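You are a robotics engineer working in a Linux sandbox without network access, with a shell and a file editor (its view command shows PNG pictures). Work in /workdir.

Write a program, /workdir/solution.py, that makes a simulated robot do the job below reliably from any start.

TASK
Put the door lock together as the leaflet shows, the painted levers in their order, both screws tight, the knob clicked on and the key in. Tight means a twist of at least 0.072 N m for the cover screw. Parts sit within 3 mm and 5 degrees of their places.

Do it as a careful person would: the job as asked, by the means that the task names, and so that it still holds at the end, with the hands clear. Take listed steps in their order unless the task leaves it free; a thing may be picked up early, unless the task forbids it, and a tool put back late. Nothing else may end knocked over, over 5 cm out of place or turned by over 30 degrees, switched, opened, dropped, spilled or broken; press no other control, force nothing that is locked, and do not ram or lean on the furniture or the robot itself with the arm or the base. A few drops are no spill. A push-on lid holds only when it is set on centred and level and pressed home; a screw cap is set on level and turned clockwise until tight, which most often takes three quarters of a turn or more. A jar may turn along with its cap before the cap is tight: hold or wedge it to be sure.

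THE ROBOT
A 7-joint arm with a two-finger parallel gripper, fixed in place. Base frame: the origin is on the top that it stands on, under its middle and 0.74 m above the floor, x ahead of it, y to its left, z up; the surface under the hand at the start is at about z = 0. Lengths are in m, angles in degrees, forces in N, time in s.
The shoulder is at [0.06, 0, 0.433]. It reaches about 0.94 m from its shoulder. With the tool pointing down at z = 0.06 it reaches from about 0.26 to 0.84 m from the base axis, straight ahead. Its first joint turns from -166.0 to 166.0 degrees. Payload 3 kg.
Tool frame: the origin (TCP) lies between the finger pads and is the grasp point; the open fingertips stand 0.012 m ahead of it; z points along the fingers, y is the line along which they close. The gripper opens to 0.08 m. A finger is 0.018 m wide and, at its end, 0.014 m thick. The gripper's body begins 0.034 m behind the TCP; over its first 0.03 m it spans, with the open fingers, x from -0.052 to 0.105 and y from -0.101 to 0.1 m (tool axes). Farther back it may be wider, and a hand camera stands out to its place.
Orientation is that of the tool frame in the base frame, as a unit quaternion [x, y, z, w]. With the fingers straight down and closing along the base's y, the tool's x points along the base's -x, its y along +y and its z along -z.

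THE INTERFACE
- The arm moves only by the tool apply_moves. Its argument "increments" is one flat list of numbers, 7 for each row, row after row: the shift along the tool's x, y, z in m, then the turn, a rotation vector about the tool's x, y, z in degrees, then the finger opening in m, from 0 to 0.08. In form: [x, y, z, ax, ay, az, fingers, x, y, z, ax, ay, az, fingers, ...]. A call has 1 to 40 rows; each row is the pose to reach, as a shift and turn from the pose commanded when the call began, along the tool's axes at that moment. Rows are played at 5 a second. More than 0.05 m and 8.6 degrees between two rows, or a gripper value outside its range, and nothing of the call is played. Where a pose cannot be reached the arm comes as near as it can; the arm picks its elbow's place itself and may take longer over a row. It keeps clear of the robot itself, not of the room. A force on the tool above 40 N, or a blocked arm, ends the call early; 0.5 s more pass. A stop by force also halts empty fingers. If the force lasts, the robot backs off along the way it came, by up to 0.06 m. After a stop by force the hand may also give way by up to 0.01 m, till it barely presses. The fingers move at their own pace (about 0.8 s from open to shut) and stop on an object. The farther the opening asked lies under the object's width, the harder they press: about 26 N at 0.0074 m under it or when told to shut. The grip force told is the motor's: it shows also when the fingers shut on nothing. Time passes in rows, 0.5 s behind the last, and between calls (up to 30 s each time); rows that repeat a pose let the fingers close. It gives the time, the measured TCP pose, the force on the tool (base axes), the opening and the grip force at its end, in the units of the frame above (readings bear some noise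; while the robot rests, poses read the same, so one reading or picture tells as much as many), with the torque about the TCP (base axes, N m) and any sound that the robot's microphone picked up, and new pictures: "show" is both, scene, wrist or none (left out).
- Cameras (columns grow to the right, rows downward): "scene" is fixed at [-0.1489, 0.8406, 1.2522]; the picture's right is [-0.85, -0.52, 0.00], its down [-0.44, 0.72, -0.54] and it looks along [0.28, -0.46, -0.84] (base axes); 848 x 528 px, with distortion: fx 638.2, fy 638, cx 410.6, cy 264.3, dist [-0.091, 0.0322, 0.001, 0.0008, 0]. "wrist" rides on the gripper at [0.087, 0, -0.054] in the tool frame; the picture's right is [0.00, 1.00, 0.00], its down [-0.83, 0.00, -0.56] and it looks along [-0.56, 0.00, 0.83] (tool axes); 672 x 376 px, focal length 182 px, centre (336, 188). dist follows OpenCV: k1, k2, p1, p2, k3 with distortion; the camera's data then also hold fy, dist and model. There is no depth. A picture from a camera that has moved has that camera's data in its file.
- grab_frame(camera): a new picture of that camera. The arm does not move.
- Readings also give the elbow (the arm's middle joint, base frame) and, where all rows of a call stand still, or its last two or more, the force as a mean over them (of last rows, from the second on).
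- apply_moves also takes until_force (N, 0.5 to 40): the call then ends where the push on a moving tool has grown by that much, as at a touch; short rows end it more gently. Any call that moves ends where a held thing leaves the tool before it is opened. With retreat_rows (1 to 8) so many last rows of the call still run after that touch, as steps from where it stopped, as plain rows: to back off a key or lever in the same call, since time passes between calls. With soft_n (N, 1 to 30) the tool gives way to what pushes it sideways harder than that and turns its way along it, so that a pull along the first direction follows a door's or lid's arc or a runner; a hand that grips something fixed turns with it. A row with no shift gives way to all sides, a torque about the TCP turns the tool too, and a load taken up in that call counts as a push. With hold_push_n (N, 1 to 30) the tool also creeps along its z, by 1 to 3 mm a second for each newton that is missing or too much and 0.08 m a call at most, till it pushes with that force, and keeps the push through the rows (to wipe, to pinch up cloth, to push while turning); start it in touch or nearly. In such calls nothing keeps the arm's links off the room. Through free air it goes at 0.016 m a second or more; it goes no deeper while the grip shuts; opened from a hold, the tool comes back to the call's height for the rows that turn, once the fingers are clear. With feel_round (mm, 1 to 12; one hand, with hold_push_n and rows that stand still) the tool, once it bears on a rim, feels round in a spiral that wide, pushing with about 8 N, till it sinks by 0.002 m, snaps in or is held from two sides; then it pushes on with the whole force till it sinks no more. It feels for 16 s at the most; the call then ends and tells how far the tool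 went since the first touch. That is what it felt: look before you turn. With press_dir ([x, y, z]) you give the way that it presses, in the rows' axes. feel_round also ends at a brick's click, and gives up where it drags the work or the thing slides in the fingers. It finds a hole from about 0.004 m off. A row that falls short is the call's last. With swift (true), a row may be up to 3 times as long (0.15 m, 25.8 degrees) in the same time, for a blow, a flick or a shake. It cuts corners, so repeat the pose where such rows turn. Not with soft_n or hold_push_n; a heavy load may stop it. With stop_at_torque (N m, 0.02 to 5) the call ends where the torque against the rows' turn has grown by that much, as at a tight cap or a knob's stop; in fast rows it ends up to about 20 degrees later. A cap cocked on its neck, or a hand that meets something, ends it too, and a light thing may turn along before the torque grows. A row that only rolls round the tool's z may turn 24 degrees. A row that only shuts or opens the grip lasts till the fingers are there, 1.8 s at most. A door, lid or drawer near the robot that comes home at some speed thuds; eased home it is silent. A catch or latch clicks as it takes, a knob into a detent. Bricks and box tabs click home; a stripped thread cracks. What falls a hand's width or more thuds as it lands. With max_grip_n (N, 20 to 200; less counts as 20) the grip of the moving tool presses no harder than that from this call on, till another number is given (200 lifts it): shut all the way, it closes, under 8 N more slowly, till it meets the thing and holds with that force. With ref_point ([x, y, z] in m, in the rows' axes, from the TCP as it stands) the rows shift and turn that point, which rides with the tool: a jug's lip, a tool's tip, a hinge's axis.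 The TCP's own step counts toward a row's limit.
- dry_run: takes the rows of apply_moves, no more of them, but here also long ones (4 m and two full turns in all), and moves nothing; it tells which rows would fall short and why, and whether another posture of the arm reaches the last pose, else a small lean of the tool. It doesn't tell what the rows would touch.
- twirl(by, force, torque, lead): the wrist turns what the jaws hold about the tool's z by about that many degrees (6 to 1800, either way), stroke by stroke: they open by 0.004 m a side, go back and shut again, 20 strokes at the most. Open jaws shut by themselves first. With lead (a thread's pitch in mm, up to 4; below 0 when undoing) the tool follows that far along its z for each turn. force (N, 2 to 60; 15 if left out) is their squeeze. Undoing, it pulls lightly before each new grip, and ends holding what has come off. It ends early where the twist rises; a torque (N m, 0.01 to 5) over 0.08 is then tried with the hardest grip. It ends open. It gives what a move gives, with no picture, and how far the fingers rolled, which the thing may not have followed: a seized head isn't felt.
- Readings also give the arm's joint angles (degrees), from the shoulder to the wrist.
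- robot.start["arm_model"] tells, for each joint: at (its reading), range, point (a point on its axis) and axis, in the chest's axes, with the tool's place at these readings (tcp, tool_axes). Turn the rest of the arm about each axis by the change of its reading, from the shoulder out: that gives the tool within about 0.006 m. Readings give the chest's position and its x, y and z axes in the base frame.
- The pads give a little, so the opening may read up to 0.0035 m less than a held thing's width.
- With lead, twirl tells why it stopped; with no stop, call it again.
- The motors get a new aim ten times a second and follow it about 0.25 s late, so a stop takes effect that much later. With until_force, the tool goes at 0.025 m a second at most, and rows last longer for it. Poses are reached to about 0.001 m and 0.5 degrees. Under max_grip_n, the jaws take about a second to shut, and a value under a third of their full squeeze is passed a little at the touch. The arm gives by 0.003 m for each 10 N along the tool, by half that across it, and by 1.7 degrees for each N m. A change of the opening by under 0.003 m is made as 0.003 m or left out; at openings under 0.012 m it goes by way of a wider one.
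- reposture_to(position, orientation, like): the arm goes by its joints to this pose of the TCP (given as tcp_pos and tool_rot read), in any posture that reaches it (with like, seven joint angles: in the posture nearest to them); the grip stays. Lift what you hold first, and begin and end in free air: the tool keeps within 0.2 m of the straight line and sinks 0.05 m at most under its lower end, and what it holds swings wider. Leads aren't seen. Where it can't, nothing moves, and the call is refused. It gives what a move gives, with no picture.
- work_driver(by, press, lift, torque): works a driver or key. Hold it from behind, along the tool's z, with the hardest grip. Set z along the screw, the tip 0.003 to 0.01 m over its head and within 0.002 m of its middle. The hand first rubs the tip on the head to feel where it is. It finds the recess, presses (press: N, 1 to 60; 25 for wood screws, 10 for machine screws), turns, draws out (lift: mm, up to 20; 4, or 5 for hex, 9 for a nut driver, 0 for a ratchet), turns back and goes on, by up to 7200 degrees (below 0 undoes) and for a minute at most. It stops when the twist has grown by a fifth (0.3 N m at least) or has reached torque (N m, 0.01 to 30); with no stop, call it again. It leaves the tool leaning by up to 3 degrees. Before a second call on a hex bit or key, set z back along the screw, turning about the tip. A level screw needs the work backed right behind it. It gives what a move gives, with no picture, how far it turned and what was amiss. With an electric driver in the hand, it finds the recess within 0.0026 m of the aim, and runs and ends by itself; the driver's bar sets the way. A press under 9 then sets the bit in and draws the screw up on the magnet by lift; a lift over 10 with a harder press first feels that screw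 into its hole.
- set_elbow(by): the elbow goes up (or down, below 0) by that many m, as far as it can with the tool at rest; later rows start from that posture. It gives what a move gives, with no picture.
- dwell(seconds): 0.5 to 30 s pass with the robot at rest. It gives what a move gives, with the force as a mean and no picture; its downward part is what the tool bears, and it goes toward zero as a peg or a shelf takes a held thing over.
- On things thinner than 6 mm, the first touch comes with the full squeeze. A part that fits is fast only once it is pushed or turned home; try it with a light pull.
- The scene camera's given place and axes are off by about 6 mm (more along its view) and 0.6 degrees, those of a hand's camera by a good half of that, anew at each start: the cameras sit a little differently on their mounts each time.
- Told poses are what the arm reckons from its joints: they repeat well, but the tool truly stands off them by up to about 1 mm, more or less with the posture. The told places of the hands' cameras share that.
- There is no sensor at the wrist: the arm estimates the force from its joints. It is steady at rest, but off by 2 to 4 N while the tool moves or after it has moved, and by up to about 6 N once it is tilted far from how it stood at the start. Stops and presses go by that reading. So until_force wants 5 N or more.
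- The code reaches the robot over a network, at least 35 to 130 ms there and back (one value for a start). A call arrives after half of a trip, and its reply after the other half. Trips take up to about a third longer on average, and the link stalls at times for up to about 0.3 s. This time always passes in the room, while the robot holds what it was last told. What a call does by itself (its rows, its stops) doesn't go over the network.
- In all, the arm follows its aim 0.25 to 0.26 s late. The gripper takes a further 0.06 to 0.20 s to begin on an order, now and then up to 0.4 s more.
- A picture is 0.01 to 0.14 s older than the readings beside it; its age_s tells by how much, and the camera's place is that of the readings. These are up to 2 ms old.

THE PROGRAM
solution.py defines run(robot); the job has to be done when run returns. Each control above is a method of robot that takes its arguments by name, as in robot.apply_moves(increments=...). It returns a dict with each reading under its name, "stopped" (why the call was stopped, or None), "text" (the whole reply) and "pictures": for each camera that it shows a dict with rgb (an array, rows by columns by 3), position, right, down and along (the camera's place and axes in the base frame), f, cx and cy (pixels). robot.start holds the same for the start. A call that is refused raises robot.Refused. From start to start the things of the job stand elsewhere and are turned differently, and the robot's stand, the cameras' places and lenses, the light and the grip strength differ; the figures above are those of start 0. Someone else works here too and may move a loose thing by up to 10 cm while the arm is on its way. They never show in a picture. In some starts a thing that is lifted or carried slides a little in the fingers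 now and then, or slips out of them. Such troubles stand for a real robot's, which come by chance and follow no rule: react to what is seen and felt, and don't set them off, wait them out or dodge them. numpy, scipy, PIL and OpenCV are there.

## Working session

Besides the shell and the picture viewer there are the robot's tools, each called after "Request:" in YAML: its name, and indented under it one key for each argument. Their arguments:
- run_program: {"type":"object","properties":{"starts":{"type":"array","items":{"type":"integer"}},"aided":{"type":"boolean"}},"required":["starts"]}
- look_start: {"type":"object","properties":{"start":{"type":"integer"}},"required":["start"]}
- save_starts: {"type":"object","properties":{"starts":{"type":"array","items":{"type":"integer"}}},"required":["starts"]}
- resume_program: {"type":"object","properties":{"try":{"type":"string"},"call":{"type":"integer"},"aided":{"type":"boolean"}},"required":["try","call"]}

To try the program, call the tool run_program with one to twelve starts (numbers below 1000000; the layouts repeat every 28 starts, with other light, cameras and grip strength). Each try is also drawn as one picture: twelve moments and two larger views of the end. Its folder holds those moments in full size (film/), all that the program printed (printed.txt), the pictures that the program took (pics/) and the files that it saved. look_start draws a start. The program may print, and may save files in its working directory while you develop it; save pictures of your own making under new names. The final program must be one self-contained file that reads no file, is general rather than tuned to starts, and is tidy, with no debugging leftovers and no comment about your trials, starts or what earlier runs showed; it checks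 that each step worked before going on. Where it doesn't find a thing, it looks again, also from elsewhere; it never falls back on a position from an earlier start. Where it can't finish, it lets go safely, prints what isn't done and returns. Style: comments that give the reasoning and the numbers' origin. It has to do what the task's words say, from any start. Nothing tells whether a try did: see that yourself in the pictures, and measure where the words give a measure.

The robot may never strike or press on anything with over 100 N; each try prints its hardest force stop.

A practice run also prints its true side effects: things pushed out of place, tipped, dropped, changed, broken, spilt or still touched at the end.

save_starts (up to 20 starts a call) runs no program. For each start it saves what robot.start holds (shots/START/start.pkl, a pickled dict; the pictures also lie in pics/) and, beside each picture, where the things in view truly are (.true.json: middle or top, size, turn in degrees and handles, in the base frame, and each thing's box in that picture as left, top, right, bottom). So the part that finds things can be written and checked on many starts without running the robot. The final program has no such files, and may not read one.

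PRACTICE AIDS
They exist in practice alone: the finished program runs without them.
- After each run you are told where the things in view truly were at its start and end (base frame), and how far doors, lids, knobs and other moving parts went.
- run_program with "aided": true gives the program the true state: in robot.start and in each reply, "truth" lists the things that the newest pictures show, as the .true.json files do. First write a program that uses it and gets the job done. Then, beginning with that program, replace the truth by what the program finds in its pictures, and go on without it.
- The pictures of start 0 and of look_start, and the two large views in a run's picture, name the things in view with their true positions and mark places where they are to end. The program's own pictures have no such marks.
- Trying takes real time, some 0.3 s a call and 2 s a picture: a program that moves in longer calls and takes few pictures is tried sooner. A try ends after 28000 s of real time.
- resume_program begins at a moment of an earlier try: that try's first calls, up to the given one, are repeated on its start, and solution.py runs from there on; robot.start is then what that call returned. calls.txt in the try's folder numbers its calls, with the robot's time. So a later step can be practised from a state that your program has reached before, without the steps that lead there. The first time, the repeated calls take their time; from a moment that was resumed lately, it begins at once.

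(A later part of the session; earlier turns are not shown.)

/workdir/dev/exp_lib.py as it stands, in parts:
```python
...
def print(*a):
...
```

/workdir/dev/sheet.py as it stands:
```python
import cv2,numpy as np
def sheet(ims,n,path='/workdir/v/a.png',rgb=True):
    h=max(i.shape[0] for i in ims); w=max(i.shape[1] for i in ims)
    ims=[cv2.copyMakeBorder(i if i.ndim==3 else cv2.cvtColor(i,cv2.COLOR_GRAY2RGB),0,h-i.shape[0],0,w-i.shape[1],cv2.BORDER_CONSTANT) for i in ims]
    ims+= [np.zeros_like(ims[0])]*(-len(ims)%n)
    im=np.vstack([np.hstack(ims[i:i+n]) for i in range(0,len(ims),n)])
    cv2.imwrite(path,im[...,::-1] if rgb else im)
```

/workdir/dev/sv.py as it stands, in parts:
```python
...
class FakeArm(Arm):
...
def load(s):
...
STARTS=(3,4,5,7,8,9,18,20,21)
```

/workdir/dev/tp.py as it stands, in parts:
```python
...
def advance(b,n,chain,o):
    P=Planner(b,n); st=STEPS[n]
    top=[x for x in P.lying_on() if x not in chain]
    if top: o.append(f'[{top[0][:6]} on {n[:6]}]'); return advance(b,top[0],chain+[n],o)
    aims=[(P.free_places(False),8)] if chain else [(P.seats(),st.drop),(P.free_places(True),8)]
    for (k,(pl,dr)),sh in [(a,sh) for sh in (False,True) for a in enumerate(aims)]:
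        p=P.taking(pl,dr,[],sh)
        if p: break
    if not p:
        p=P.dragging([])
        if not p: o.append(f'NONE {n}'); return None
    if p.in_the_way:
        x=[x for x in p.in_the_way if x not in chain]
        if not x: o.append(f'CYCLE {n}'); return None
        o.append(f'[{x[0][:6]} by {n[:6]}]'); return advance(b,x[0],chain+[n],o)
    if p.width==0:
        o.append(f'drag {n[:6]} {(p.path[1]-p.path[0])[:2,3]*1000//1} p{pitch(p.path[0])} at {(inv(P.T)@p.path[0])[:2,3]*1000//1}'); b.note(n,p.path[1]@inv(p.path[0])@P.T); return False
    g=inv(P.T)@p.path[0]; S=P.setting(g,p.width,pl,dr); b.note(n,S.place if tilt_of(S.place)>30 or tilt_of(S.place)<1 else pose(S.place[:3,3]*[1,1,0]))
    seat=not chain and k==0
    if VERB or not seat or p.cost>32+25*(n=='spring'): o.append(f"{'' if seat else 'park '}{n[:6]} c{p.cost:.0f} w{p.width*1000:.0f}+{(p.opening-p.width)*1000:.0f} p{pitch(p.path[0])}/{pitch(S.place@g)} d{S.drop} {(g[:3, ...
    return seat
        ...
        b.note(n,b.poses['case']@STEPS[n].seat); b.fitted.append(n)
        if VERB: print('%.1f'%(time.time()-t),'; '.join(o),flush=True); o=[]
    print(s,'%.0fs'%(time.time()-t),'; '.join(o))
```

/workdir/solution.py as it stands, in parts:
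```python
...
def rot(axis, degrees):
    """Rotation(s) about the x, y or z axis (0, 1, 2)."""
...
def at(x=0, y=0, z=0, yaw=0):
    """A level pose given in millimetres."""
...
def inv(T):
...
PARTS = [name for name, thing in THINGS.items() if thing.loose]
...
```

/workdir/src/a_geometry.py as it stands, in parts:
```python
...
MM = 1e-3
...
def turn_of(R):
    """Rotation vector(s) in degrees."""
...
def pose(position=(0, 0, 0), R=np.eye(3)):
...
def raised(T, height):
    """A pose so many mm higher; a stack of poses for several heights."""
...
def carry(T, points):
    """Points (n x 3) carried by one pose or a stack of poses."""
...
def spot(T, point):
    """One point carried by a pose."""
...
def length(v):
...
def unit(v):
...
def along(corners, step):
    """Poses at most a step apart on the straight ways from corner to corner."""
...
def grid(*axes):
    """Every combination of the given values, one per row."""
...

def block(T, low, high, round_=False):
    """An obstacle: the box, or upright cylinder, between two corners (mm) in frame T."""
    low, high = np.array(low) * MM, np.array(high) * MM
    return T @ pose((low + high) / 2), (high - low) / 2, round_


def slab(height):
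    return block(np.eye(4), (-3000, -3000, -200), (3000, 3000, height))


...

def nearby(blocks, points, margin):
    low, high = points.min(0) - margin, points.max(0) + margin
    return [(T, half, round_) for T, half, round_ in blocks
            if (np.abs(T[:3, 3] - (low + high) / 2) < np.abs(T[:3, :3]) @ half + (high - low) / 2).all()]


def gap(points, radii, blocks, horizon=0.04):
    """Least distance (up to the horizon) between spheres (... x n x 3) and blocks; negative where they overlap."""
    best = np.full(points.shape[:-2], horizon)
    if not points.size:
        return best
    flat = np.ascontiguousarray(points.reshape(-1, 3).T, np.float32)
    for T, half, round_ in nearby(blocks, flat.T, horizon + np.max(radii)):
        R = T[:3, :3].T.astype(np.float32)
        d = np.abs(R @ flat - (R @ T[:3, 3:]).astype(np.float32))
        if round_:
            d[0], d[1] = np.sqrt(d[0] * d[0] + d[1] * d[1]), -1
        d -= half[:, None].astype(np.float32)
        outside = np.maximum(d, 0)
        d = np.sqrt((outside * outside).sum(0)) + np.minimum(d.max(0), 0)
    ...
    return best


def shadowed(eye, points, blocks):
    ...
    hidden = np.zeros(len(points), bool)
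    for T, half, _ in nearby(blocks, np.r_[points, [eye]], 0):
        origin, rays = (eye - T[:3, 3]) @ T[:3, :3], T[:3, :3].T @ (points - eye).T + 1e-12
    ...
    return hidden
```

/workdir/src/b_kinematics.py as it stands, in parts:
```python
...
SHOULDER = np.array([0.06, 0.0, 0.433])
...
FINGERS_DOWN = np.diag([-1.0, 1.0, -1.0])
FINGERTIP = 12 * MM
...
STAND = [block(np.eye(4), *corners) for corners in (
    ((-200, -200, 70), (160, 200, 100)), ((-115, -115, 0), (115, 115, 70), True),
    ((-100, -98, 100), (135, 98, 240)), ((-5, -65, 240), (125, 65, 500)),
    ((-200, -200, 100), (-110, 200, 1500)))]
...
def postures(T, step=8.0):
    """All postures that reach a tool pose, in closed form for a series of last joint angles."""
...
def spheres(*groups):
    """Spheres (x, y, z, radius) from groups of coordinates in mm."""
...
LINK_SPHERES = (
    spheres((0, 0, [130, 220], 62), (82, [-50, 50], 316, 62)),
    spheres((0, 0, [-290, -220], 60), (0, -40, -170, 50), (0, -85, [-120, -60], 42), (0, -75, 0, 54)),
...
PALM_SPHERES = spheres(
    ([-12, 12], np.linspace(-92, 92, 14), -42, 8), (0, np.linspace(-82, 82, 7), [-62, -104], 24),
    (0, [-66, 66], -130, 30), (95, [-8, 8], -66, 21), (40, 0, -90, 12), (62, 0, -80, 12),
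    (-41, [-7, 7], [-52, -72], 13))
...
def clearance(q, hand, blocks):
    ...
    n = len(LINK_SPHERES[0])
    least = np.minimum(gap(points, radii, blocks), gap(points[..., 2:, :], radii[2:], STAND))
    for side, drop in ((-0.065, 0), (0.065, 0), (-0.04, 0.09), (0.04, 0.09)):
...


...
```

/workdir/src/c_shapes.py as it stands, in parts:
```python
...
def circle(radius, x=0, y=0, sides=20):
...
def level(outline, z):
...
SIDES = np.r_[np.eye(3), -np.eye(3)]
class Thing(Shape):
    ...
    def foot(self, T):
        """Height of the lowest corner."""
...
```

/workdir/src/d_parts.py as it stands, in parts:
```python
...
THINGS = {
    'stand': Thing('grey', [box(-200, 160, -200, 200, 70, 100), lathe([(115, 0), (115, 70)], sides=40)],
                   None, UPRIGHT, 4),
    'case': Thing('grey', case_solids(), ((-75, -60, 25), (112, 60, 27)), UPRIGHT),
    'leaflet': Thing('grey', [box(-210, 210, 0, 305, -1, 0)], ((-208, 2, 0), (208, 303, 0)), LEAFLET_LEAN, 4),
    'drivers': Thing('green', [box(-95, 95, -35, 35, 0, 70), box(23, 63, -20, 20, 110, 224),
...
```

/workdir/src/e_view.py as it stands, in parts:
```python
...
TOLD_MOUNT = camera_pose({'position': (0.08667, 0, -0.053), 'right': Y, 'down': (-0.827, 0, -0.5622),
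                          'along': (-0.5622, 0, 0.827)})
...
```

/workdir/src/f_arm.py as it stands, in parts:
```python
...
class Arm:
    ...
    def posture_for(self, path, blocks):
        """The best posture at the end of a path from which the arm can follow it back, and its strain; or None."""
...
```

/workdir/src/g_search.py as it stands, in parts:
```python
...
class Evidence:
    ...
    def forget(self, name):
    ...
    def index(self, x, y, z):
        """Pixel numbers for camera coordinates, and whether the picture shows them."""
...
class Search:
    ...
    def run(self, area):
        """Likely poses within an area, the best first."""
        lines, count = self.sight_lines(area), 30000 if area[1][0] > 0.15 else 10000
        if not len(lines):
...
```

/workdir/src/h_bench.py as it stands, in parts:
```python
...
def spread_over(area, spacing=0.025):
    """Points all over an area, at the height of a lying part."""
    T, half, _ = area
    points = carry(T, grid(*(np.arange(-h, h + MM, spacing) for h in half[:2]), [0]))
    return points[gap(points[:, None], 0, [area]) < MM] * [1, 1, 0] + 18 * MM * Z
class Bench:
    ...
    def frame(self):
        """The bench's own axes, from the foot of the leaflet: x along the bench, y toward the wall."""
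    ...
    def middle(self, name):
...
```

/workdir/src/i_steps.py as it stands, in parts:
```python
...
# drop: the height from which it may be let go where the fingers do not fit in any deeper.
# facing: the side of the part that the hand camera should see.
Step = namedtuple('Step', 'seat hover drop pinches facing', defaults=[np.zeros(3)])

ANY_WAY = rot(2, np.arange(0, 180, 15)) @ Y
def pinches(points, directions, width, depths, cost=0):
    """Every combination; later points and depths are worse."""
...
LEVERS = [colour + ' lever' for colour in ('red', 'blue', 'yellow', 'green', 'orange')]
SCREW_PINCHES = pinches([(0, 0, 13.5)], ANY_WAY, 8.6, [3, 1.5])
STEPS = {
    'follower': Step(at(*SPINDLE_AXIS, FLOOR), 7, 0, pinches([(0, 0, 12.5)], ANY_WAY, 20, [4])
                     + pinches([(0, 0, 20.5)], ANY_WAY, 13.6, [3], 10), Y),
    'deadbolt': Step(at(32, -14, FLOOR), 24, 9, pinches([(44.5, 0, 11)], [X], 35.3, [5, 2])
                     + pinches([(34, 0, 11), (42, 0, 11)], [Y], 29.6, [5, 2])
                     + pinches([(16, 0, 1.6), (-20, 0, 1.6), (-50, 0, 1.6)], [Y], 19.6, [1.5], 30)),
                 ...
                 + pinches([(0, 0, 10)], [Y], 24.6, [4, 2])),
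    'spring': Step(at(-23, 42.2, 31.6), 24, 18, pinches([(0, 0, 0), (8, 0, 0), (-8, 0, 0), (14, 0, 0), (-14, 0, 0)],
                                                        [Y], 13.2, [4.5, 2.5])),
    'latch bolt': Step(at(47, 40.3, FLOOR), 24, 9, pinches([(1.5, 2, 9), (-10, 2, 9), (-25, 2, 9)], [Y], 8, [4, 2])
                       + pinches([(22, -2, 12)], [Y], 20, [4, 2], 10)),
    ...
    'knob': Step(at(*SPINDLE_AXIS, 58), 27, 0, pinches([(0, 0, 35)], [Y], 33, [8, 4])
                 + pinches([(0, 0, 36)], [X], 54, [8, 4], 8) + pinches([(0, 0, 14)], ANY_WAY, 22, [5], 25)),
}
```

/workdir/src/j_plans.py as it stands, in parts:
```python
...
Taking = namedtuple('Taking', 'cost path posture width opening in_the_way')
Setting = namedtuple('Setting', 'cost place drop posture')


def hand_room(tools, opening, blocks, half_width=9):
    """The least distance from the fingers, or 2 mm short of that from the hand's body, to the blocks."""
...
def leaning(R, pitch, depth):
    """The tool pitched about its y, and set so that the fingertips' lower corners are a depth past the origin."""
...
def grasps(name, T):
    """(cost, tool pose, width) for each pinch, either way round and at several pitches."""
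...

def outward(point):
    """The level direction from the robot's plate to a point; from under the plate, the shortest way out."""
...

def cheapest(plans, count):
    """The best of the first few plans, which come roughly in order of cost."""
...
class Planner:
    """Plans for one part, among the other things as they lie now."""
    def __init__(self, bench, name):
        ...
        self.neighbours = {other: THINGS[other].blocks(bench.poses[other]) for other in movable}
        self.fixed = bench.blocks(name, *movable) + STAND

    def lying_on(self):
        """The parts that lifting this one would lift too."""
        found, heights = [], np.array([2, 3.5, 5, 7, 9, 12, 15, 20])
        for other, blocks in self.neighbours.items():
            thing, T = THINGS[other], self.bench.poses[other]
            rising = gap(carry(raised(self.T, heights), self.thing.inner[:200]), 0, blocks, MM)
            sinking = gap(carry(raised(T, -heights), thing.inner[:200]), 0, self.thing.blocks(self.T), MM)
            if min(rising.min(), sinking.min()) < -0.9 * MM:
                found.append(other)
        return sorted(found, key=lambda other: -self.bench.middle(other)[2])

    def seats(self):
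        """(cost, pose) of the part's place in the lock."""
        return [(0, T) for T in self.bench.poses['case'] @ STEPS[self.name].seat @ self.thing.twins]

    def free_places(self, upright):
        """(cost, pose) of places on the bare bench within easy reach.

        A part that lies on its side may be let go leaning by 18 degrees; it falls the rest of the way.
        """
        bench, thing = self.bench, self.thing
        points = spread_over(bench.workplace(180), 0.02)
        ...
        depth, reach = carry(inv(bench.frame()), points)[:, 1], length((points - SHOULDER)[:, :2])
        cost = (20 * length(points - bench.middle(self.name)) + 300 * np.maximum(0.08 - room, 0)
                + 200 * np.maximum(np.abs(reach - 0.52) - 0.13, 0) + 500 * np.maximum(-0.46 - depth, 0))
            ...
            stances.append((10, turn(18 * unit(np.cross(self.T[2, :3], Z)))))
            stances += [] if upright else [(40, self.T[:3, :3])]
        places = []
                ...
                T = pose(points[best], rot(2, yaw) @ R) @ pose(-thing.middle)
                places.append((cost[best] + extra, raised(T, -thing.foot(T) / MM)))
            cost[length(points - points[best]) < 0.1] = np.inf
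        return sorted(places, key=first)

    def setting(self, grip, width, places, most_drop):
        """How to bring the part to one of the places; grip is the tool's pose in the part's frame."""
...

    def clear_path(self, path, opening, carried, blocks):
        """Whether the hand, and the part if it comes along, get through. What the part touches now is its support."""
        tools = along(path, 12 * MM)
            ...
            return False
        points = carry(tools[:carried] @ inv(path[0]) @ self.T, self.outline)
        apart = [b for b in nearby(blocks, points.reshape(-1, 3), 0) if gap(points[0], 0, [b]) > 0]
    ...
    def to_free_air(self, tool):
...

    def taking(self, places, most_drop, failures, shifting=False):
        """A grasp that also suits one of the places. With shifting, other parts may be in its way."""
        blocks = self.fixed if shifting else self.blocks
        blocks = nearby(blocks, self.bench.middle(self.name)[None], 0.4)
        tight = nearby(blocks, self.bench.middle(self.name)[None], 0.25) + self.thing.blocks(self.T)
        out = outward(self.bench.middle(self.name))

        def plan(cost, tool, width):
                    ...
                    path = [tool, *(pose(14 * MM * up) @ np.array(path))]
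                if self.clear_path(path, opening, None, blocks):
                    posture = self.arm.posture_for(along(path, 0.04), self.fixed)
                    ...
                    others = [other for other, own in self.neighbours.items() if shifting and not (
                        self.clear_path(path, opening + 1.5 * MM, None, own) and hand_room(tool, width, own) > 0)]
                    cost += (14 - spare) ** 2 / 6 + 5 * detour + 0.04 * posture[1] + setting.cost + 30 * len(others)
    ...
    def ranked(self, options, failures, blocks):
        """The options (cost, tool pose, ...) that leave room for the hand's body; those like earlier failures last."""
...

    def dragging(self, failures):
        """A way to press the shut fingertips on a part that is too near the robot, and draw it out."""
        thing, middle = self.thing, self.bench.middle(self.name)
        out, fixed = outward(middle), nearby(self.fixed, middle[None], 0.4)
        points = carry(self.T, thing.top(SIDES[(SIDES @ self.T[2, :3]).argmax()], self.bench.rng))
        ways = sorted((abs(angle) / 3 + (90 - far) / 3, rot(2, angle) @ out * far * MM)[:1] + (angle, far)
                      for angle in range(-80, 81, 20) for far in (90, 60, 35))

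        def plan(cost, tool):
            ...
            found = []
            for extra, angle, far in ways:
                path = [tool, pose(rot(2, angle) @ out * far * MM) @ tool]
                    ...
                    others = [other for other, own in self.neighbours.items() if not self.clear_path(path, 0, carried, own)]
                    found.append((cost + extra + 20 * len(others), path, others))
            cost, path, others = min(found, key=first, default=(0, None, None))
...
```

```bash
cd /workdir; python3 - <<'E'
p='src/a_geometry.py'; s=open(p).read()
old=s[s.index('def block('):s.index('def slab(')]
s=s.replace(old,'''Block = namedtuple('Block', 'T half round bounds')


def block(T, low, high, round_=False):
    """An obstacle: the box, or upright cylinder, between two corners (mm) in frame T."""
    T, half = T @ pose(np.add(low, high) * MM / 2), np.subtract(high, low) * MM / 2
    extent = np.abs(T[:3, :3]) @ half
    return Block(T, half, round_, (T[:3, 3] - extent).tolist() + (T[:3, 3] + extent).tolist())


''')
old=s[s.index('def nearby('):s.index('def gap(')]
s=s.replace(old,'''def nearby(blocks, points, margin):
    (x0, y0, z0), (x1, y1, z1) = (points.min(0) - margin).tolist(), (points.max(0) + margin).tolist()
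    return [b for b in blocks if b.bounds[0] < x1 and b.bounds[1] < y1 and b.bounds[2] < z1
            and b.bounds[3] > x0 and b.bounds[4] > y0 and b.bounds[5] > z0]


''')
s=s.replace("for T, half, round_ in nearby","for T, half, round_, _ in nearby").replace("for T, half, _ in nearby","for T, half, *_ in nearby")
open(p,'w').write(s)
p='src/h_bench.py'; s=open(p).read()
s=s.replace('''    T, half, _ = area
    points = carry(T, grid(*(np.arange(-h, h + MM, spacing) for h in half[:2]), [0]))''','''    points = carry(area.T, grid(*(np.arange(-h, h + MM, spacing) for h in area.half[:2]), [0]))''')
open(p,'w').write(s)
p='src/g_search.py'; s=open(p).read()
s=s.replace("area[1][0]","area.half[0]")
open(p,'w').write(s)
p='src/b_kinematics.py'; s=open(p).read()
s=s.replace("least = np.minimum(gap(points, radii, blocks), gap(points[..., 2:, :], radii[2:], STAND))","least = gap(points, radii, blocks + STAND)")
s=s.replace("spheres((0, 0, [130, 220], 62), (82, [-50, 50], 316, 62)),","spheres((82, [-50, 50], 316, 62)),")
open(p,'w').write(s)
E
cd dev; export OMP_NUM_THREADS=1 OPENBLAS_NUM_THREADS=1;  timeout -s INT 90 python3 tp.py 3 2>&1 | head -30 | cut -c1-200
```

```text
Traceback (most recent call last):
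  File "/workdir/dev/tp.py", line 30, in <module>
    r=advance(b,n,[],o)
  File "/workdir/dev/tp.py", line 9, in advance
    p=P.taking(pl,dr,[],sh)
  File "/workdir/src/j_plans.py", line 135, in taking
    out = outward(self.bench.middle(self.name))
  File "/workdir/src/j_plans.py", line 40, in outward
    T, half, _ = STAND[0]
    ^^^^^^^^^^
ValueError: too many values to unpack (expected 3)
```

```bash
cd /workdir; sed -i 's/    T, half, _ = STAND\[0\]/    T, half = STAND[0][:2]/' src/j_plans.py; cd dev; export OMP_NUM_THREADS=1 OPENBLAS_NUM_THREADS=1;  timeout -s INT 90 python3 tp.py 3 2>&1 | head -30 | cut -c1-200
```

```text
0.1 follow c-1 w20+14 p2/0 d0.0 [-0.  0. 20.]
0.2 deadbo c2 w35+14 p2/0 d0.0 [44.  0. 18.]
0.4 red le c2 w25+14 p0/0 d1.5 [38. -1. 10.]
0.5 blue l c1 w27+14 p0/0 d0.0 [38. -2. 10.]
0.6 yellow c-0 w29+14 p1/0 d0.0 [38. -3. 10.]
0.7 green  c2 w26+14 p1/0 d2.0 [38. -1. 10.]
0.7 orange c-0 w28+14 p0/0 d0.0 [38. -2. 10.]
0.8 snib c4 w28+14 p-3/0 d0.0 [ 0. 10. 20.]
1.0 spring c31 w13+14 p0/0 d18.0 [-0.  0.  7.]
1.0 latch  c16 w8+14 p-1/0 d9.0 [ 2.  2. 17.]
1.1 cover c89 w12+14 p45/45 d0.0 [-27. -27.  18.]
1.4 first  c7 w9+14 p-15/-15 d0.0 [ 0.  4. 24.]
3.6 drag second [15. 88.] p0 at [-16.  -3.]; drag second [ 6. 34.] p30 at [-17.   0.]; NONE second screw
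3.7 keep c11 w31+14 p0/0 d5.5 [-0.  0. 29.]
3.8 key c10 w4+14 p-1/0 d0.0 [ 0. -0. 62.]
4.0 spindl c6 w8+14 p0/0 d0.0 [-0.  0. 50.]
4.4 rose c4 w40+14 p-3/0 d0.0 [ 0.  0. 13.]
4.5 knob c16 w54+14 p-2/0 d0.0 [ 0.  0. 40.]
3 4s 
```

```bash
cd /workdir; python3 - <<'E'
p='src/i_steps.py'; s=open(p).read()
s=s.replace("(1.5, 2, 9)","(2.8, 2, 9)")
s=s.replace("'seat hover drop pinches facing', defaults=[np.zeros(3)])","'seat hover drop pinches facing aside', defaults=[np.zeros(3), at()])")
s=s.replace("# facing: the side of the part that the hand camera should see.","# facing: the side of the part that the hand camera should see. aside: where, from its seat, it is let go.")
s=s.replace("SCREW_PINCHES = pinches([(0, 0, 13.5)], ANY_WAY, 8.6, [3, 1.5])","SCREW_PINCHES = pinches([(0, 0, 13.5)], ANY_WAY, 8.6, [3, 1.5]) + pinches([(0, 0, 8)], [Z], 16, [1.5], 10)")
old=s[s.index("    'spring': Step("):s.index("    'latch bolt': Step(")]
s=s.replace(old,'''    # A finger just fails to fit between the spring and the wall; 3 mm farther in, the spring rolls into its groove.
    'spring': Step(at(-23, 42.2, 31.6), 24, 18, pinches([(x, 0, 0) for x in (0, 8, -8, 14, -14)], [Y], 13.2, [3.5, 2])
                   + pinches([(0, 0, 0)], [X], 35, [3.5], 15), aside=at(y=-3)),
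''')
open(p,'w').write(s)
p='src/j_plans.py'; s=open(p).read()
old=s[s.index("def outward("):s.index("def cheapest(")]
s=s.replace(old,'')
s=s.replace('''        self.fixed = bench.blocks(name, *movable) + STAND
''','''        self.fixed = bench.blocks(name, *movable) + STAND

        # Is something tall near enough to be in the way of the hand's body, and which way leads away from it?
        self.middle, ways = bench.middle(name), rot(2, np.arange(0, 360, 10)) @ X
        tall, over = [b for b in self.fixed if b.bounds[5] > 0.09], self.middle * [1, 1, 0] + 0.085 * Z
        self.cramped = gap(over[None], 0, tall, 1) < 0.11
        self.out = ways[sum(gap((over + far * ways)[:, None], 0, tall, 1) for far in (0.03, 0.06, 0.1)).argmax()]

    def next_move(self, failures, clearing):
        """The plan that gets the part farthest: into the lock, else to a free place, else dragged into the open.

        Gives the plan and the places that it is meant for.
        """
        aims = [self.free_places(clearing or self.cramped)]
        aims = aims if clearing else [self.seats()] + aims
        best, best_cost = (None, None), np.inf
        for shifting, (detour, places) in product((False, True), enumerate(aims)):
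            plan = best_cost > 45 * detour + 30 * shifting + 10 and self.taking(places, failures, shifting)
            if plan and plan.cost + 45 * detour < best_cost:
                best, best_cost = (plan, places), plan.cost + 45 * detour
        plan = best_cost > 60 and self.cramped and self.dragging(failures)
        return (plan, None) if plan and plan.cost + (50 if self.thing.radius > 0.04 else 120) < best_cost else best
''')
s=s.replace('''        """(cost, pose) of the part's place in the lock."""
        return [(0, T) for T in self.bench.poses['case'] @ STEPS[self.name].seat @ self.thing.twins]''','''        step = STEPS[self.name]
        return [Place(0, T, step.drop, True) for T in self.bench.poses['case'] @ step.seat @ step.aside @ self.thing.twins]''')
s=s.replace("def free_places(self, upright):","def free_places(self, any_way_up):").replace("[] if upright else [(40, self.T[:3, :3])]","[(40, self.T[:3, :3])] if any_way_up else []")
s=s.replace('"""(cost, pose) of places on the bare','"""Places on the bare')
s=s.replace("places.append((cost[best] + extra, raised(T, -thing.foot(T) / MM)))","places.append(Place(0.3 * cost[best] + extra, raised(T, -thing.foot(T) / MM), 6, False))")
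s=s.replace("        return sorted(places, key=first)\n","        return places\n")
old=s[s.index("    def setting("):s.index("    def clear_path(")]
s=s.replace(old,'''    def setting(self, grip, width, places):
        """How to bring the part to one of the places; grip is the tool's pose in the part's frame."""

        def plan(place):
            tool, drops = place.T @ grip, np.arange(0, place.drop + 0.1, 0.5)
            top = max(88 - self.thing.foot(place.T) / MM, STEPS[self.name].hover + 25)
            if hand_room(raised(tool, np.linspace(place.drop, top, 6)), width + 2 * MM, self.blocks).min() < -0.2 * MM:
                return None
            drop = drops[(hand_room(raised(tool, drops), width + 2 * MM, self.blocks) >= -0.2 * MM).argmax()]
            posture = self.arm.posture_for(raised(tool, np.linspace(drop, top, 3)), self.blocks)
            return posture and Setting(place.cost + 1.5 * drop + 0.04 * posture[1], place, drop, posture[0])

        turning = length(turn_of(inv(self.arm.T) @ [place.T for place in places] @ grip)) if places else []
        options = [(place.cost + angle / 100, place.T @ grip, place) for place, angle in zip(places, turning)]
        return cheapest((plan(place) for _, _, place in self.ranked(options, [], self.blocks)), 8)

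''')
s=s.replace("def taking(self, places, most_drop, failures, shifting=False):","def taking(self, places, failures, shifting):").replace("width, places, most_drop)","width, places)")
s=s.replace('''        blocks = self.fixed if shifting else self.blocks
        blocks = nearby(blocks, self.bench.middle(self.name)[None], 0.4)
        tight = nearby(blocks, self.bench.middle(self.name)[None], 0.25) + self.thing.blocks(self.T)
        out = outward(self.bench.middle(self.name))
''','''        blocks, out = nearby(self.fixed if shifting else self.blocks, self.middle[None], 0.4), self.out
        tight = blocks + self.thing.blocks(self.T)
''')
s=s.replace('''        thing, middle = self.thing, self.bench.middle(self.name)
        out, fixed = outward(middle), nearby(self.fixed, middle[None], 0.4)
''','''        thing, out, fixed = self.thing, self.out, nearby(self.fixed, self.middle[None], 0.4)
''')
s=s.replace('''        ways = sorted((abs(angle) / 3 + (90 - far) / 3, rot(2, angle) @ out * far * MM)[:1] + (angle, far)
                      for angle in range(-80, 81, 20) for far in (90, 60, 35))
''','')
s=s.replace("for extra, angle, far in ways:","for angle, far in product(range(-80, 81, 20), (90, 60, 35)):").replace("found.append((cost + extra + 20","found.append((cost + (abs(angle) + 90 - far) / 4 + 20")
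s=s.replace("20 * length(points - bench.middle(self.name))","20 * length(points - self.middle)")
s=s.replace("Setting = namedtuple(","Place = namedtuple('Place', 'cost T drop in_lock')\nSetting = namedtuple(")
open(p,'w').write(s)
p='dev/tp.py'; s=open(p).read()
old=s[s.index("    aims=["):s.index("    if p.in_the_way")]
s=s.replace(old,'''    p,pl=P.next_move([],bool(chain))
    if not p: o.append(f'NONE {n}'); return None
''').replace("S=P.setting(g,p.width,pl,dr);","S=P.setting(g,p.width,pl); seat=S.place.in_lock; S=S._replace(place=S.place.T);").replace("    seat=not chain and k==0\n","").replace("32+25*(n=='spring')","25").replace("'; '.join(o))\n","'; '.join(o),flush=True)\n")
open(p,'w').write(s)
E
cd dev; export OMP_NUM_THREADS=1 OPENBLAS_NUM_THREADS=1; timeout -s INT 150 python3 tp.py 3 4 5 7 8 2>&1 | tail -12 & timeout -s INT 150 python3 tp.py 9 18 20 21 2>&1 | tail -12; wait
```

```text
3 4s drag cover [ -1. -91.] p0 at [26. -7.]; drag second [-60.   0.] p0 at [-16.  -2.]; NONE second screw
4 4s NONE latch bolt; drag cover [59.  0.] p0 at [-3. 33.]; drag cover [17. 30.] p0 at [-16.  10.]; cover c79 w39+14 p30/30 d0.0 
5 4s [latch  on blue l]; park latch  c1 w8+14 p13/0 d0.0 ; drag cover [ -1. -91.] p0 at [26. -8.]
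7 5s drag blue l [-58.  68.] p0 at [30.  8.]
8 7s drag blue l [90.  0.] p-20 at [37.  7.]; [green  by blue l]; CYCLE green lever; drag orange [89.  0.] p0 at [34. -5.]; drag spring [ -1. -90.] p42 at [15.  2.]; drag latch  [-16. -89.] p0 at [-2.  1.]; NONE keep
9 7s deadbo c42 w30+14 p25/30 d9.0 ; drag blue l [ 68. -58.] p42 at [44.  9.]; drag blue l [77. 44.] p0 at [34. -5.]; [green  by blue l]; CYCLE green lever; drag orange [90.  0.] p0 at [44. -3.]; NONE knob
18 12s [yellow by red le]; park yellow c7 w29+14 p0/0 d0.0 ; drag blue l [ 0. 34.] p30 at [47.  5.]; [orange by blue l]; drag orange [88. 15.] p0 at [44. -2.]; drag blue l [ 0. 34.] p0 at [33.  5.]; [green  by blue l]; park green  c8 w26+14 p-23/0 d2.0 ; drag blue l [ 0. 90.] p0 at [40. -1.]; blue l c25 w27+14 p15/15 d0.0 ; drag orange [-31.  84.] p0 at [41. -1.]; [second on cover]; park second c3 w9+14 p1/0 d0.0 
20 10s [latch  on blue l]; park latch  c1 w8+14 p-12/0 d0.0 ; drag cover [51. 30.] p0 at [-3. 32.]; [first  on cover]; park first  c3 w9+14 p1/0 d0.0 ; cover c97 w39+14 p45/45 d0.0 ; [knob by rose]; park knob c9 w33+14 p-1/0 d0.0 ; drag rose [30. 84.] p30 at [-1.  2.]
21 6s [second on cover]; park second c32 w9+14 p27/30 d0.0 ; drag cover [34.  0.] p0 at [-75.  64.]; NONE cover; spindl c25 w8+14 p-1/0 d0.0 
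```

```bash
cd /workdir/dev; cat >> ld.py <<'E'
COL={'red':(220,30,30),'blue':(40,60,230),'yellow':(230,210,0),'green':(20,160,70),'orange':(250,130,0),'brass':(170,140,40),'grey':(130,140,160),'wood':(225,200,160),'striped':(0,0,0)}
def top(poses,c=None,span=1100,size=520,extra=(),title=''):
    c=np.mean([T[:2,3] for n,T in poses.items()],0) if c is None else np.array(c[:2]); im=np.full((size,size,3),255,np.uint8)
    px=lambda p:((p[...,:2]-c)*[1,-1]/MM*size/span+size/2).round().astype(np.int32)
    for n,T in sorted(poses.items(),key=lambda i:(i[0] in PARTS,spot(i[1],THINGS[i[0]].middle)[2])):
        for lo,hi,r in THINGS[n].boxes:
            p=grid(*zip(lo,hi)) if not r else np.r_[level(circle((hi-lo)[0]/2,*(hi+lo)[:2]/2),lo[2]),level(circle((hi-lo)[0]/2,*(hi+lo)[:2]/2),hi[2])]
            h=cv2.convexHull(px(carry(T,p*MM)))
            if n not in('stand','leaflet'): cv2.fillConvexPoly(im,h,(255,0,255) if 'screw' in n else COL[THINGS[n].colour])
            cv2.polylines(im,[h],True,(255,0,255) if 'screw' in n else (60,60,60))
    for p in extra: cv2.circle(im,tuple(px(p)),1,(255,0,0),-1)
    cv2.putText(im,title,(4,16),0,.6,(255,0,0)); im[0]=im[:,0]=0; return im
E
python3 -c "
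from sv import *
sheet([top(pickle.load(open(f'/tmp/poses{s}.pkl','rb')),title=str(s),span=1000) for s in STARTS],3)"
```

```text
(no output)
```

View /workdir/v/a.png

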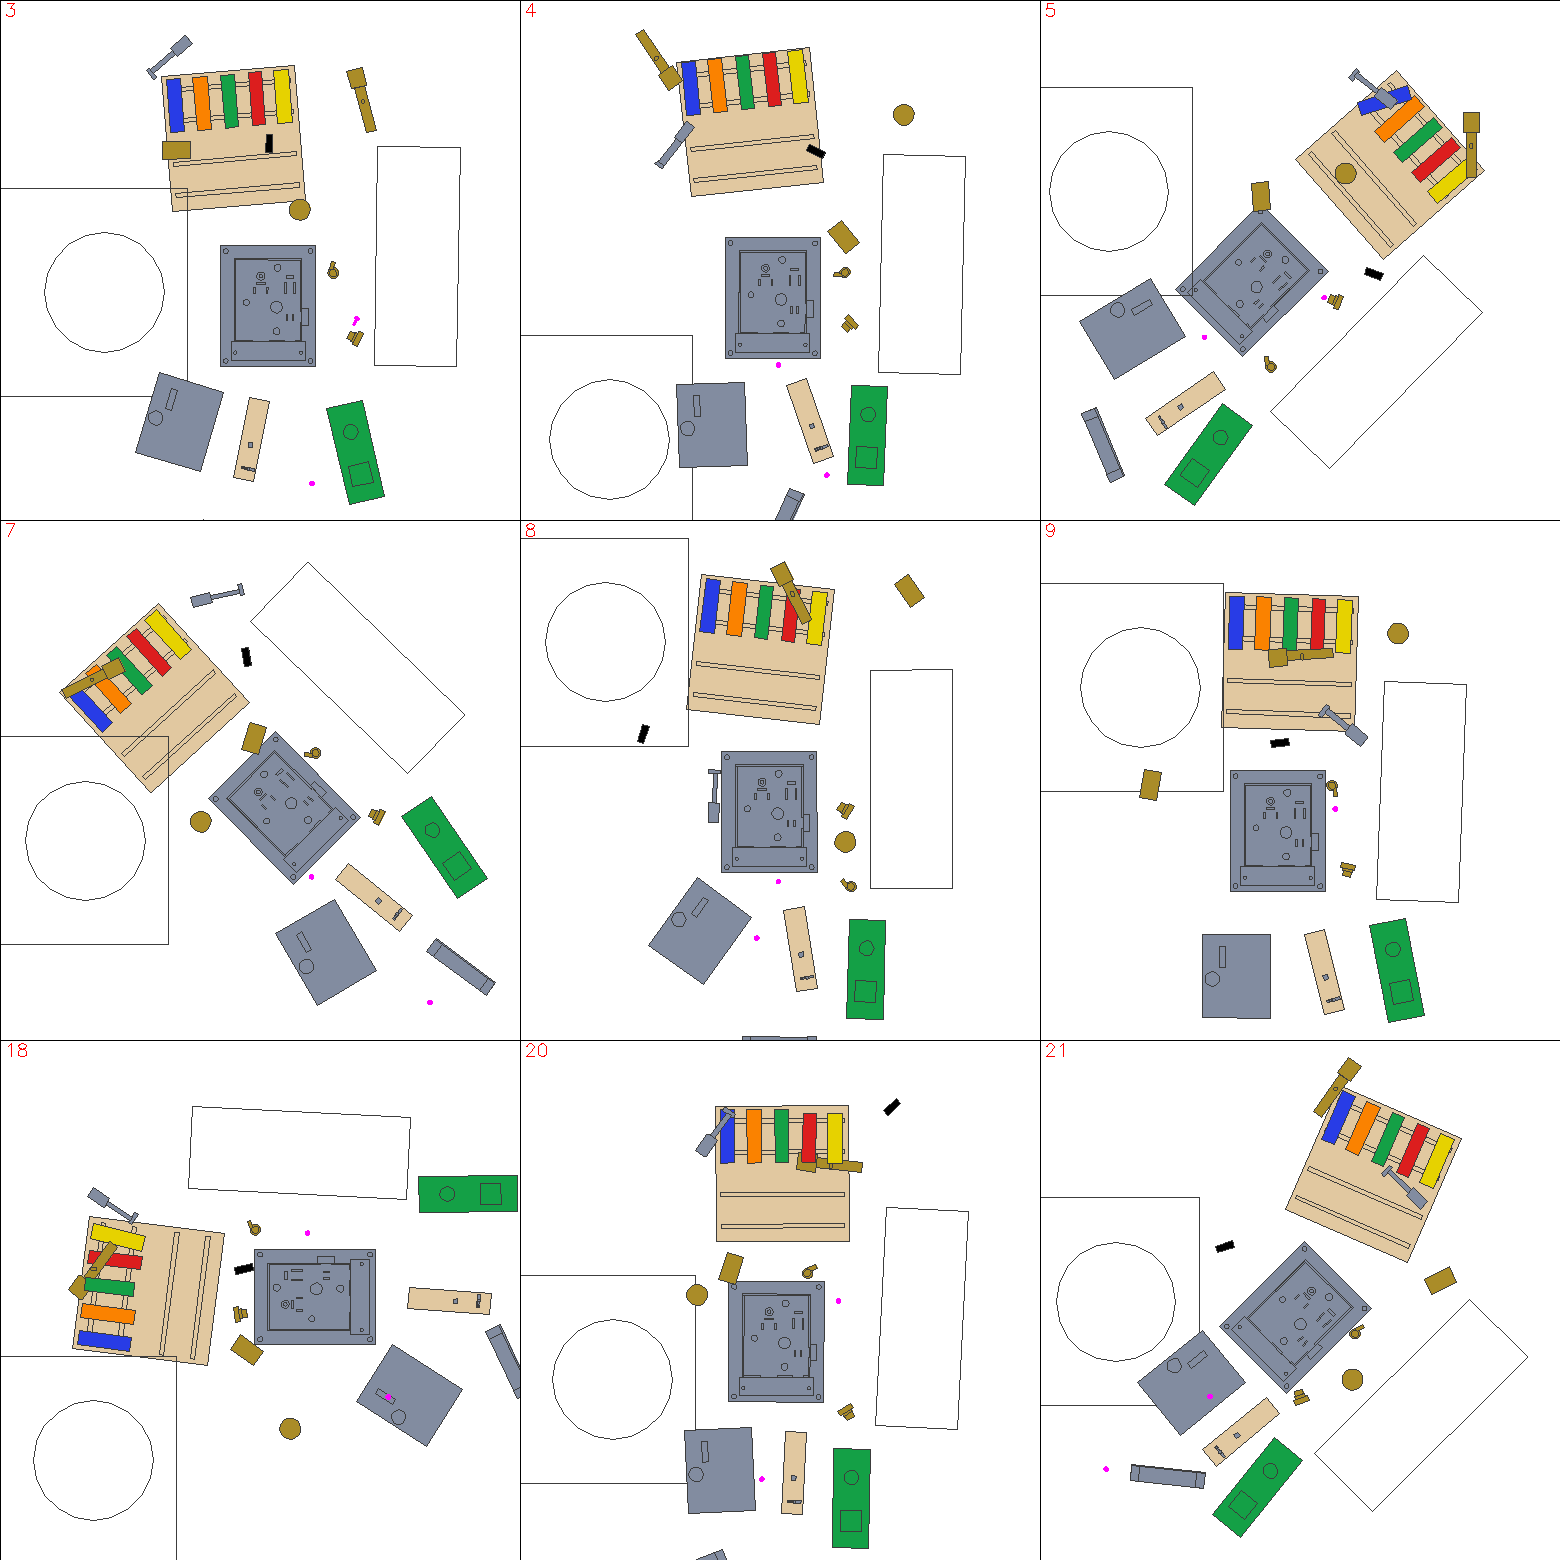

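```bash
cd /workdir; python3 - <<'E'
p='src/j_plans.py'; s=open(p).read()
old=s[s.index("    def dragging("):]
s=s.replace(old,'''    def slides(self):
        """(cost, shift, parts in the way) of the level shifts after which the part is easiest to grasp."""
        shifts = np.array([rot(2, angle) @ X * far * MM for angle in range(0, 360, 10) for far in range(0, 261, 20)])
        tools = pose(shifts)[:, None] @ [tool for _, tool, _ in sorted(grasps(self.name, self.T), key=first)[:2]]
        # Here the plate counts as a wall, so that it also matters how far the hand would reach into it.
        walls = self.tall + [block(STAND[0].T, *np.outer([-1, 1], STAND[0].half / MM + 500 * Z))]
        room = gap(carry(tools, PALM_SPHERES[:, :3]), PALM_SPHERES[:, 3], walls, 15 * MM).max(1)
        reach = length((tools[:, 0, :3, 3] - SHOULDER)[:, :2])
        costs = (15 * MM - room + np.maximum(reach - 0.73, 0) + np.maximum(0.24 - reach, 0) + 0.1 * length(shifts)) / MM
        points = carry(raised(self.T, 2), self.outline)
        costs[carry(inv(self.bench.frame()) @ pose(shifts), points)[..., 1].min(1) < -0.56] = np.inf

        def met(blocks, margin):
            now = gap(points, 0, blocks)
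            hit = gap(points + shifts[:, None], 0, blocks) < min(margin, now - 0.5 * MM)
            return np.maximum.accumulate(hit.reshape(36, -1), 1).ravel()

        costs[met(self.fixed[1:], 6 * MM) | (costs > costs[0] - 8)] = np.inf
        hits = {other: met(blocks, 22 * MM if self.name in LEVERS else 4 * MM) for other, blocks in self.neighbours.items()}
        costs = 0.5 * costs + 12 * sum(hits.values())
        return [(costs[i], shifts[i], [other for other in hits if hits[other][i]])
                for i in np.argsort(costs)[:25] if np.isfinite(costs[i])]

    def dragging(self, failures):
        """A way to press the shut fingertips on a part that the hand cannot get round, and draw it into the open."""
        thing, fixed, slides = self.thing, nearby(self.fixed, self.middle[None], 0.5), self.slides()
        points = carry(self.T, thing.top(SIDES[(SIDES @ self.T[2, :3]).argmax()], self.bench.rng))

        def plan(cost, tool):
            if hand_room(raised(tool, 1), 0, self.blocks + thing.blocks(self.T)) < 0:
                return None
            # The hand comes in along its fingers, and leaves the same way.
            back = -(20 + 60 * abs(tool[2, 0])) * MM * tool[:3, 2]
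            for extra, shift, others in slides:
                path = [pose(way) @ tool for way in (shift + back, shift, np.zeros(3), back)]
                path = [self.to_free_air(path[0]), *path, self.to_free_air(path[-1])]
                posture = (hand_room(along(path, 12 * MM), 0, fixed).min() >= 0
                           and self.arm.posture_for(along(path, 0.04), self.fixed))
                if posture:
                    # Pulled from ahead of its centre, the part follows straight; from elsewhere it swings round.
                    lever = (spot(tool, FINGERTIP * Z) - spot(self.T, thing.centre)) * [1, 1, 0]
                    swing = (length(lever) - lever @ unit(shift)) / MM
                    return Taking(cost + extra + 0.2 * swing + 0.04 * posture[1], path, posture[0], 0, 0, others)
            return None

        options = ((0.15 * length(point - spot(self.T, thing.centre)) / MM + 0.15 * abs(pitch),
                    pose(point) @ leaning(rot(2, yaw) @ FINGERS_DOWN, pitch, 0))
                   for point in points for yaw in range(0, 360, 20) for pitch in (0, -20, 30, 42))
        return cheapest((plan(*option) for option in self.ranked(options, failures, fixed)[:600]
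                         if len(postures(option[1]))), 12)
''')
s=s.replace('''        tall, over = [b for b in self.fixed if b.bounds[5] > 0.09], self.middle * [1, 1, 0] + 0.085 * Z
        self.cramped = gap(over[None], 0, tall, 1) < 0.11
        self.out = ways[sum(gap((over + far * ways)[:, None], 0, tall, 1) for''','''        self.tall, over = [b for b in self.fixed if b.bounds[5] > 0.09], self.middle * [1, 1, 0] + 0.085 * Z
        self.cramped = gap(over[None], 0, self.tall, 1) < 0.14 or length((over - SHOULDER)[:2]) > 0.73
        self.out = ways[sum(gap((over + far * ways)[:, None], 0, self.tall, 1) for''')
s=s.replace("def clear_path(self, path, opening, carried, blocks):","def clear_path(self, path, opening, blocks):").replace("tools[:carried]","tools").replace("opening, None, blocks","opening, blocks").replace("1.5 * MM, None, own","1.5 * MM, own")
s=s.replace("Whether the hand, and the part if it comes along, get through.","Whether the hand gets through with the part.")
open(p,'w').write(s)
E
cd dev; export OMP_NUM_THREADS=1 OPENBLAS_NUM_THREADS=1; timeout -s INT 150 python3 tp.py 3 4 5 7 8 2>&1 | tail -12 & timeout -s INT 150 python3 tp.py 9 18 20 21 2>&1 | tail -12; wait; python3 - <<'E'
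from sv import *
for s,n in ((9,'knob'),(3,'second screw')):
    b=Bench(FakeArm(TOLD_MOUNT)); b.poses=pickle.load(open(f'/tmp/poses{s}.pkl','rb')); b.guesses=dict(b.poses); b.forget('snib')
    P=Planner(b,n); print([(round(p.cost),(p.T[:3,3]*1000).round()) for p in P.free_places(True)[::8]])
    G=P.ranked(grasps(n,P.T),[],P.blocks); print(len(G))
    for c,t,w in G:
        r=hand_room(t,w+.0015,P.blocks+P.thing.blocks(P.T),9.7)
        if r>=0 and abs(t[2,0])>.55: print(round(c),w,round(np.degrees(np.arcsin(t[2,0]))),len(postures(t)),b.arm.posture_for([t],P.fixed) is not None,P.setting(inv(P.T)@t,w,P.seats()) is not None,end='; ')
E
```

```text
3 4s drag cover [0. 0.] p0 at [73. 29.]; NONE cover; drag second [0. 0.] p0 at [-110.   32.]; NONE second screw
4 4s NONE latch bolt; [keep by cover]; park keep c11 w31+14 p0/0 d0.0 ; drag cover [0. 0.] p0 at [221. 152.]; NONE cover
5 4s [latch  on blue l]; park latch  c1 w8+14 p13/0 d0.0 ; drag cover [0. 0.] p0 at [63. 90.]; NONE cover
7 4s drag blue l [0. 0.] p0 at [-48. -13.]; NONE blue lever
8 6s drag blue l [0. 0.] p-20 at [-127.    5.]; NONE blue lever; drag orange [0. 0.] p0 at [36. 37.]; NONE orange lever; NONE spring; NONE latch bolt; drag keep [0. 0.] p-20 at [-97. -66.]; NONE keep
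9 5s deadbo c42 w30+14 p25/30 d9.0 ; drag blue l [0. 0.] p42 at [-110.   48.]; NONE blue lever; drag orange [0. 0.] p0 at [ 1. 40.]; NONE orange lever; drag knob [0. 0.] p42 at [139.  15.]; knob c39 w33+14 p60/60 d0.0 
18 6s [yellow by red le]; park yellow c7 w29+14 p0/0 d0.0 ; [orange by blue l]; [green  by orange]; park green  c8 w26+14 p-23/0 d2.0 ; [orange by blue l]; drag orange [0. 0.] p0 at [ 7. 49.]; drag blue l [0. 0.] p30 at [  1. 129.]; NONE blue lever; NONE orange lever; [second on cover]; park second c3 w9+14 p1/0 d0.0 
20 6s [latch  on blue l]; park latch  c1 w8+14 p-12/0 d0.0 ; [keep by cover]; park keep c3 w31+14 p0/0 d0.0 ; drag cover [0. 0.] p42 at [65. 36.]; NONE cover; drag rose [0. 0.] p30 at [-82.  81.]; NONE rose
21 6s [second on cover]; park second c32 w9+14 p27/30 d0.0 ; drag cover [0. 0.] p0 at [-101.   94.]; NONE cover; spindl c25 w8+14 p-1/0 d0.0 
[(1, array([  21., -390.,    0.])), (2, array([   1., -490.,    0.])), (2, array([   1., -590.,    0.]))]
0
[(1, array([ 603., -244.,    0.])), (11, array([ 600., -244.,    1.])), (41, array([ 599., -251.,    2.])), (2, array([ 342., -444.,    0.])), (12, array([ 340., -444.,    1.])), (42, array([ 339., -451.,    2.])), (2, array([ 622., -344.,    0.])), (12, array([ 620., -344.,    1.])), (42, array([ 619., -351.,    2.]))]
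4
```

```bash
cd /workdir; python3 - <<'E'
p='dev/tp.py'; s=open(p).read()
s=s.replace("(p.path[1]-p.path[0])","(p.path[2]-p.path[3])").replace("(inv(P.T)@p.path[0])[:2,3]","(inv(P.T)@p.path[3])[:2,3]").replace("p.path[1]@inv(p.path[0])@P.T","p.path[2]@inv(p.path[3])@P.T")
open(p,'w').write(s)
p='src/i_steps.py'; s=open(p).read()
s=s.replace('''                 + pinches([(0, 0, 36)], [X], 54, [8, 4], 8)''','''                 + pinches([(0, 0, 35)], rot(2, [-12, 12]) @ Y, 34.5, [8, 4], 12)
                 + pinches([(0, 0, 36)], [X], 54, [8, 4], 15)''')
open(p,'w').write(s)
E
cd dev; export OMP_NUM_THREADS=1 OPENBLAS_NUM_THREADS=1; timeout -s INT 150 python3 tp.py 3 4 5 7 8 2>&1 | tail -12 & timeout -s INT 150 python3 tp.py 9 18 20 21 2>&1 | tail -12; wait
```

```text
3 6s drag cover [ 20. -57.] p0 at [26. -7.]; drag second [-40.  -7.] p0 at [-16.  -2.]; park second c82 w9+14 p0/0 d0.0 ; park second c26 w9+14 p45/-18 d0.0 
4 4s NONE latch bolt; [keep by cover]; park keep c11 w31+14 p0/0 d0.0 ; drag cover [ 120. -208.] p0 at [ 9. 39.]
5 4s [latch  on blue l]; park latch  c1 w8+14 p13/0 d0.0 ; drag cover [ -1. -81.] p0 at [21. 22.]
7 4s drag blue l [-70.  39.] p0 at [30.  8.]
8 6s drag blue l [  0. 160.] p-20 at [28.  7.]; drag orange [39.  0.] p0 at [42.  6.]; NONE spring; NONE latch bolt; drag keep [-65.  76.] p-20 at [-4. -6.]
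9 4s deadbo c42 w30+14 p25/30 d9.0 ; drag blue l [  0. 140.] p42 at [32.  9.]; drag orange [45. 38.] p0 at [39.  2.]; NONE knob
18 6s [yellow by red le]; park yellow c7 w29+14 p0/0 d0.0 ; [orange by blue l]; [green  by orange]; park green  c8 w26+14 p-23/0 d2.0 ; [orange by blue l]; drag orange [-30.  51.] p0 at [44. -3.]; drag blue l [-245.   88.] p30 at [38.  8.]; [second on cover]; park second c3 w9+14 p1/0 d0.0 
20 7s [latch  on blue l]; park latch  c1 w8+14 p-12/0 d0.0 ; [keep by cover]; park keep c3 w31+14 p0/0 d0.0 ; drag cover [ -1. -80.] p42 at [-3.  2.]; drag cover [ 15. -13.] p0 at [-9. 15.]; [keep on cover]; park keep c5 w31+14 p0/0 d0.0 ; drag rose [  0. 120.] p30 at [ 7. -2.]
21 11s [second on cover]; park second c32 w9+14 p27/30 d0.0 ; drag cover [39. -7.] p0 at [-75.  64.]; NONE cover; spindl c25 w8+14 p-1/0 d0.0 
```

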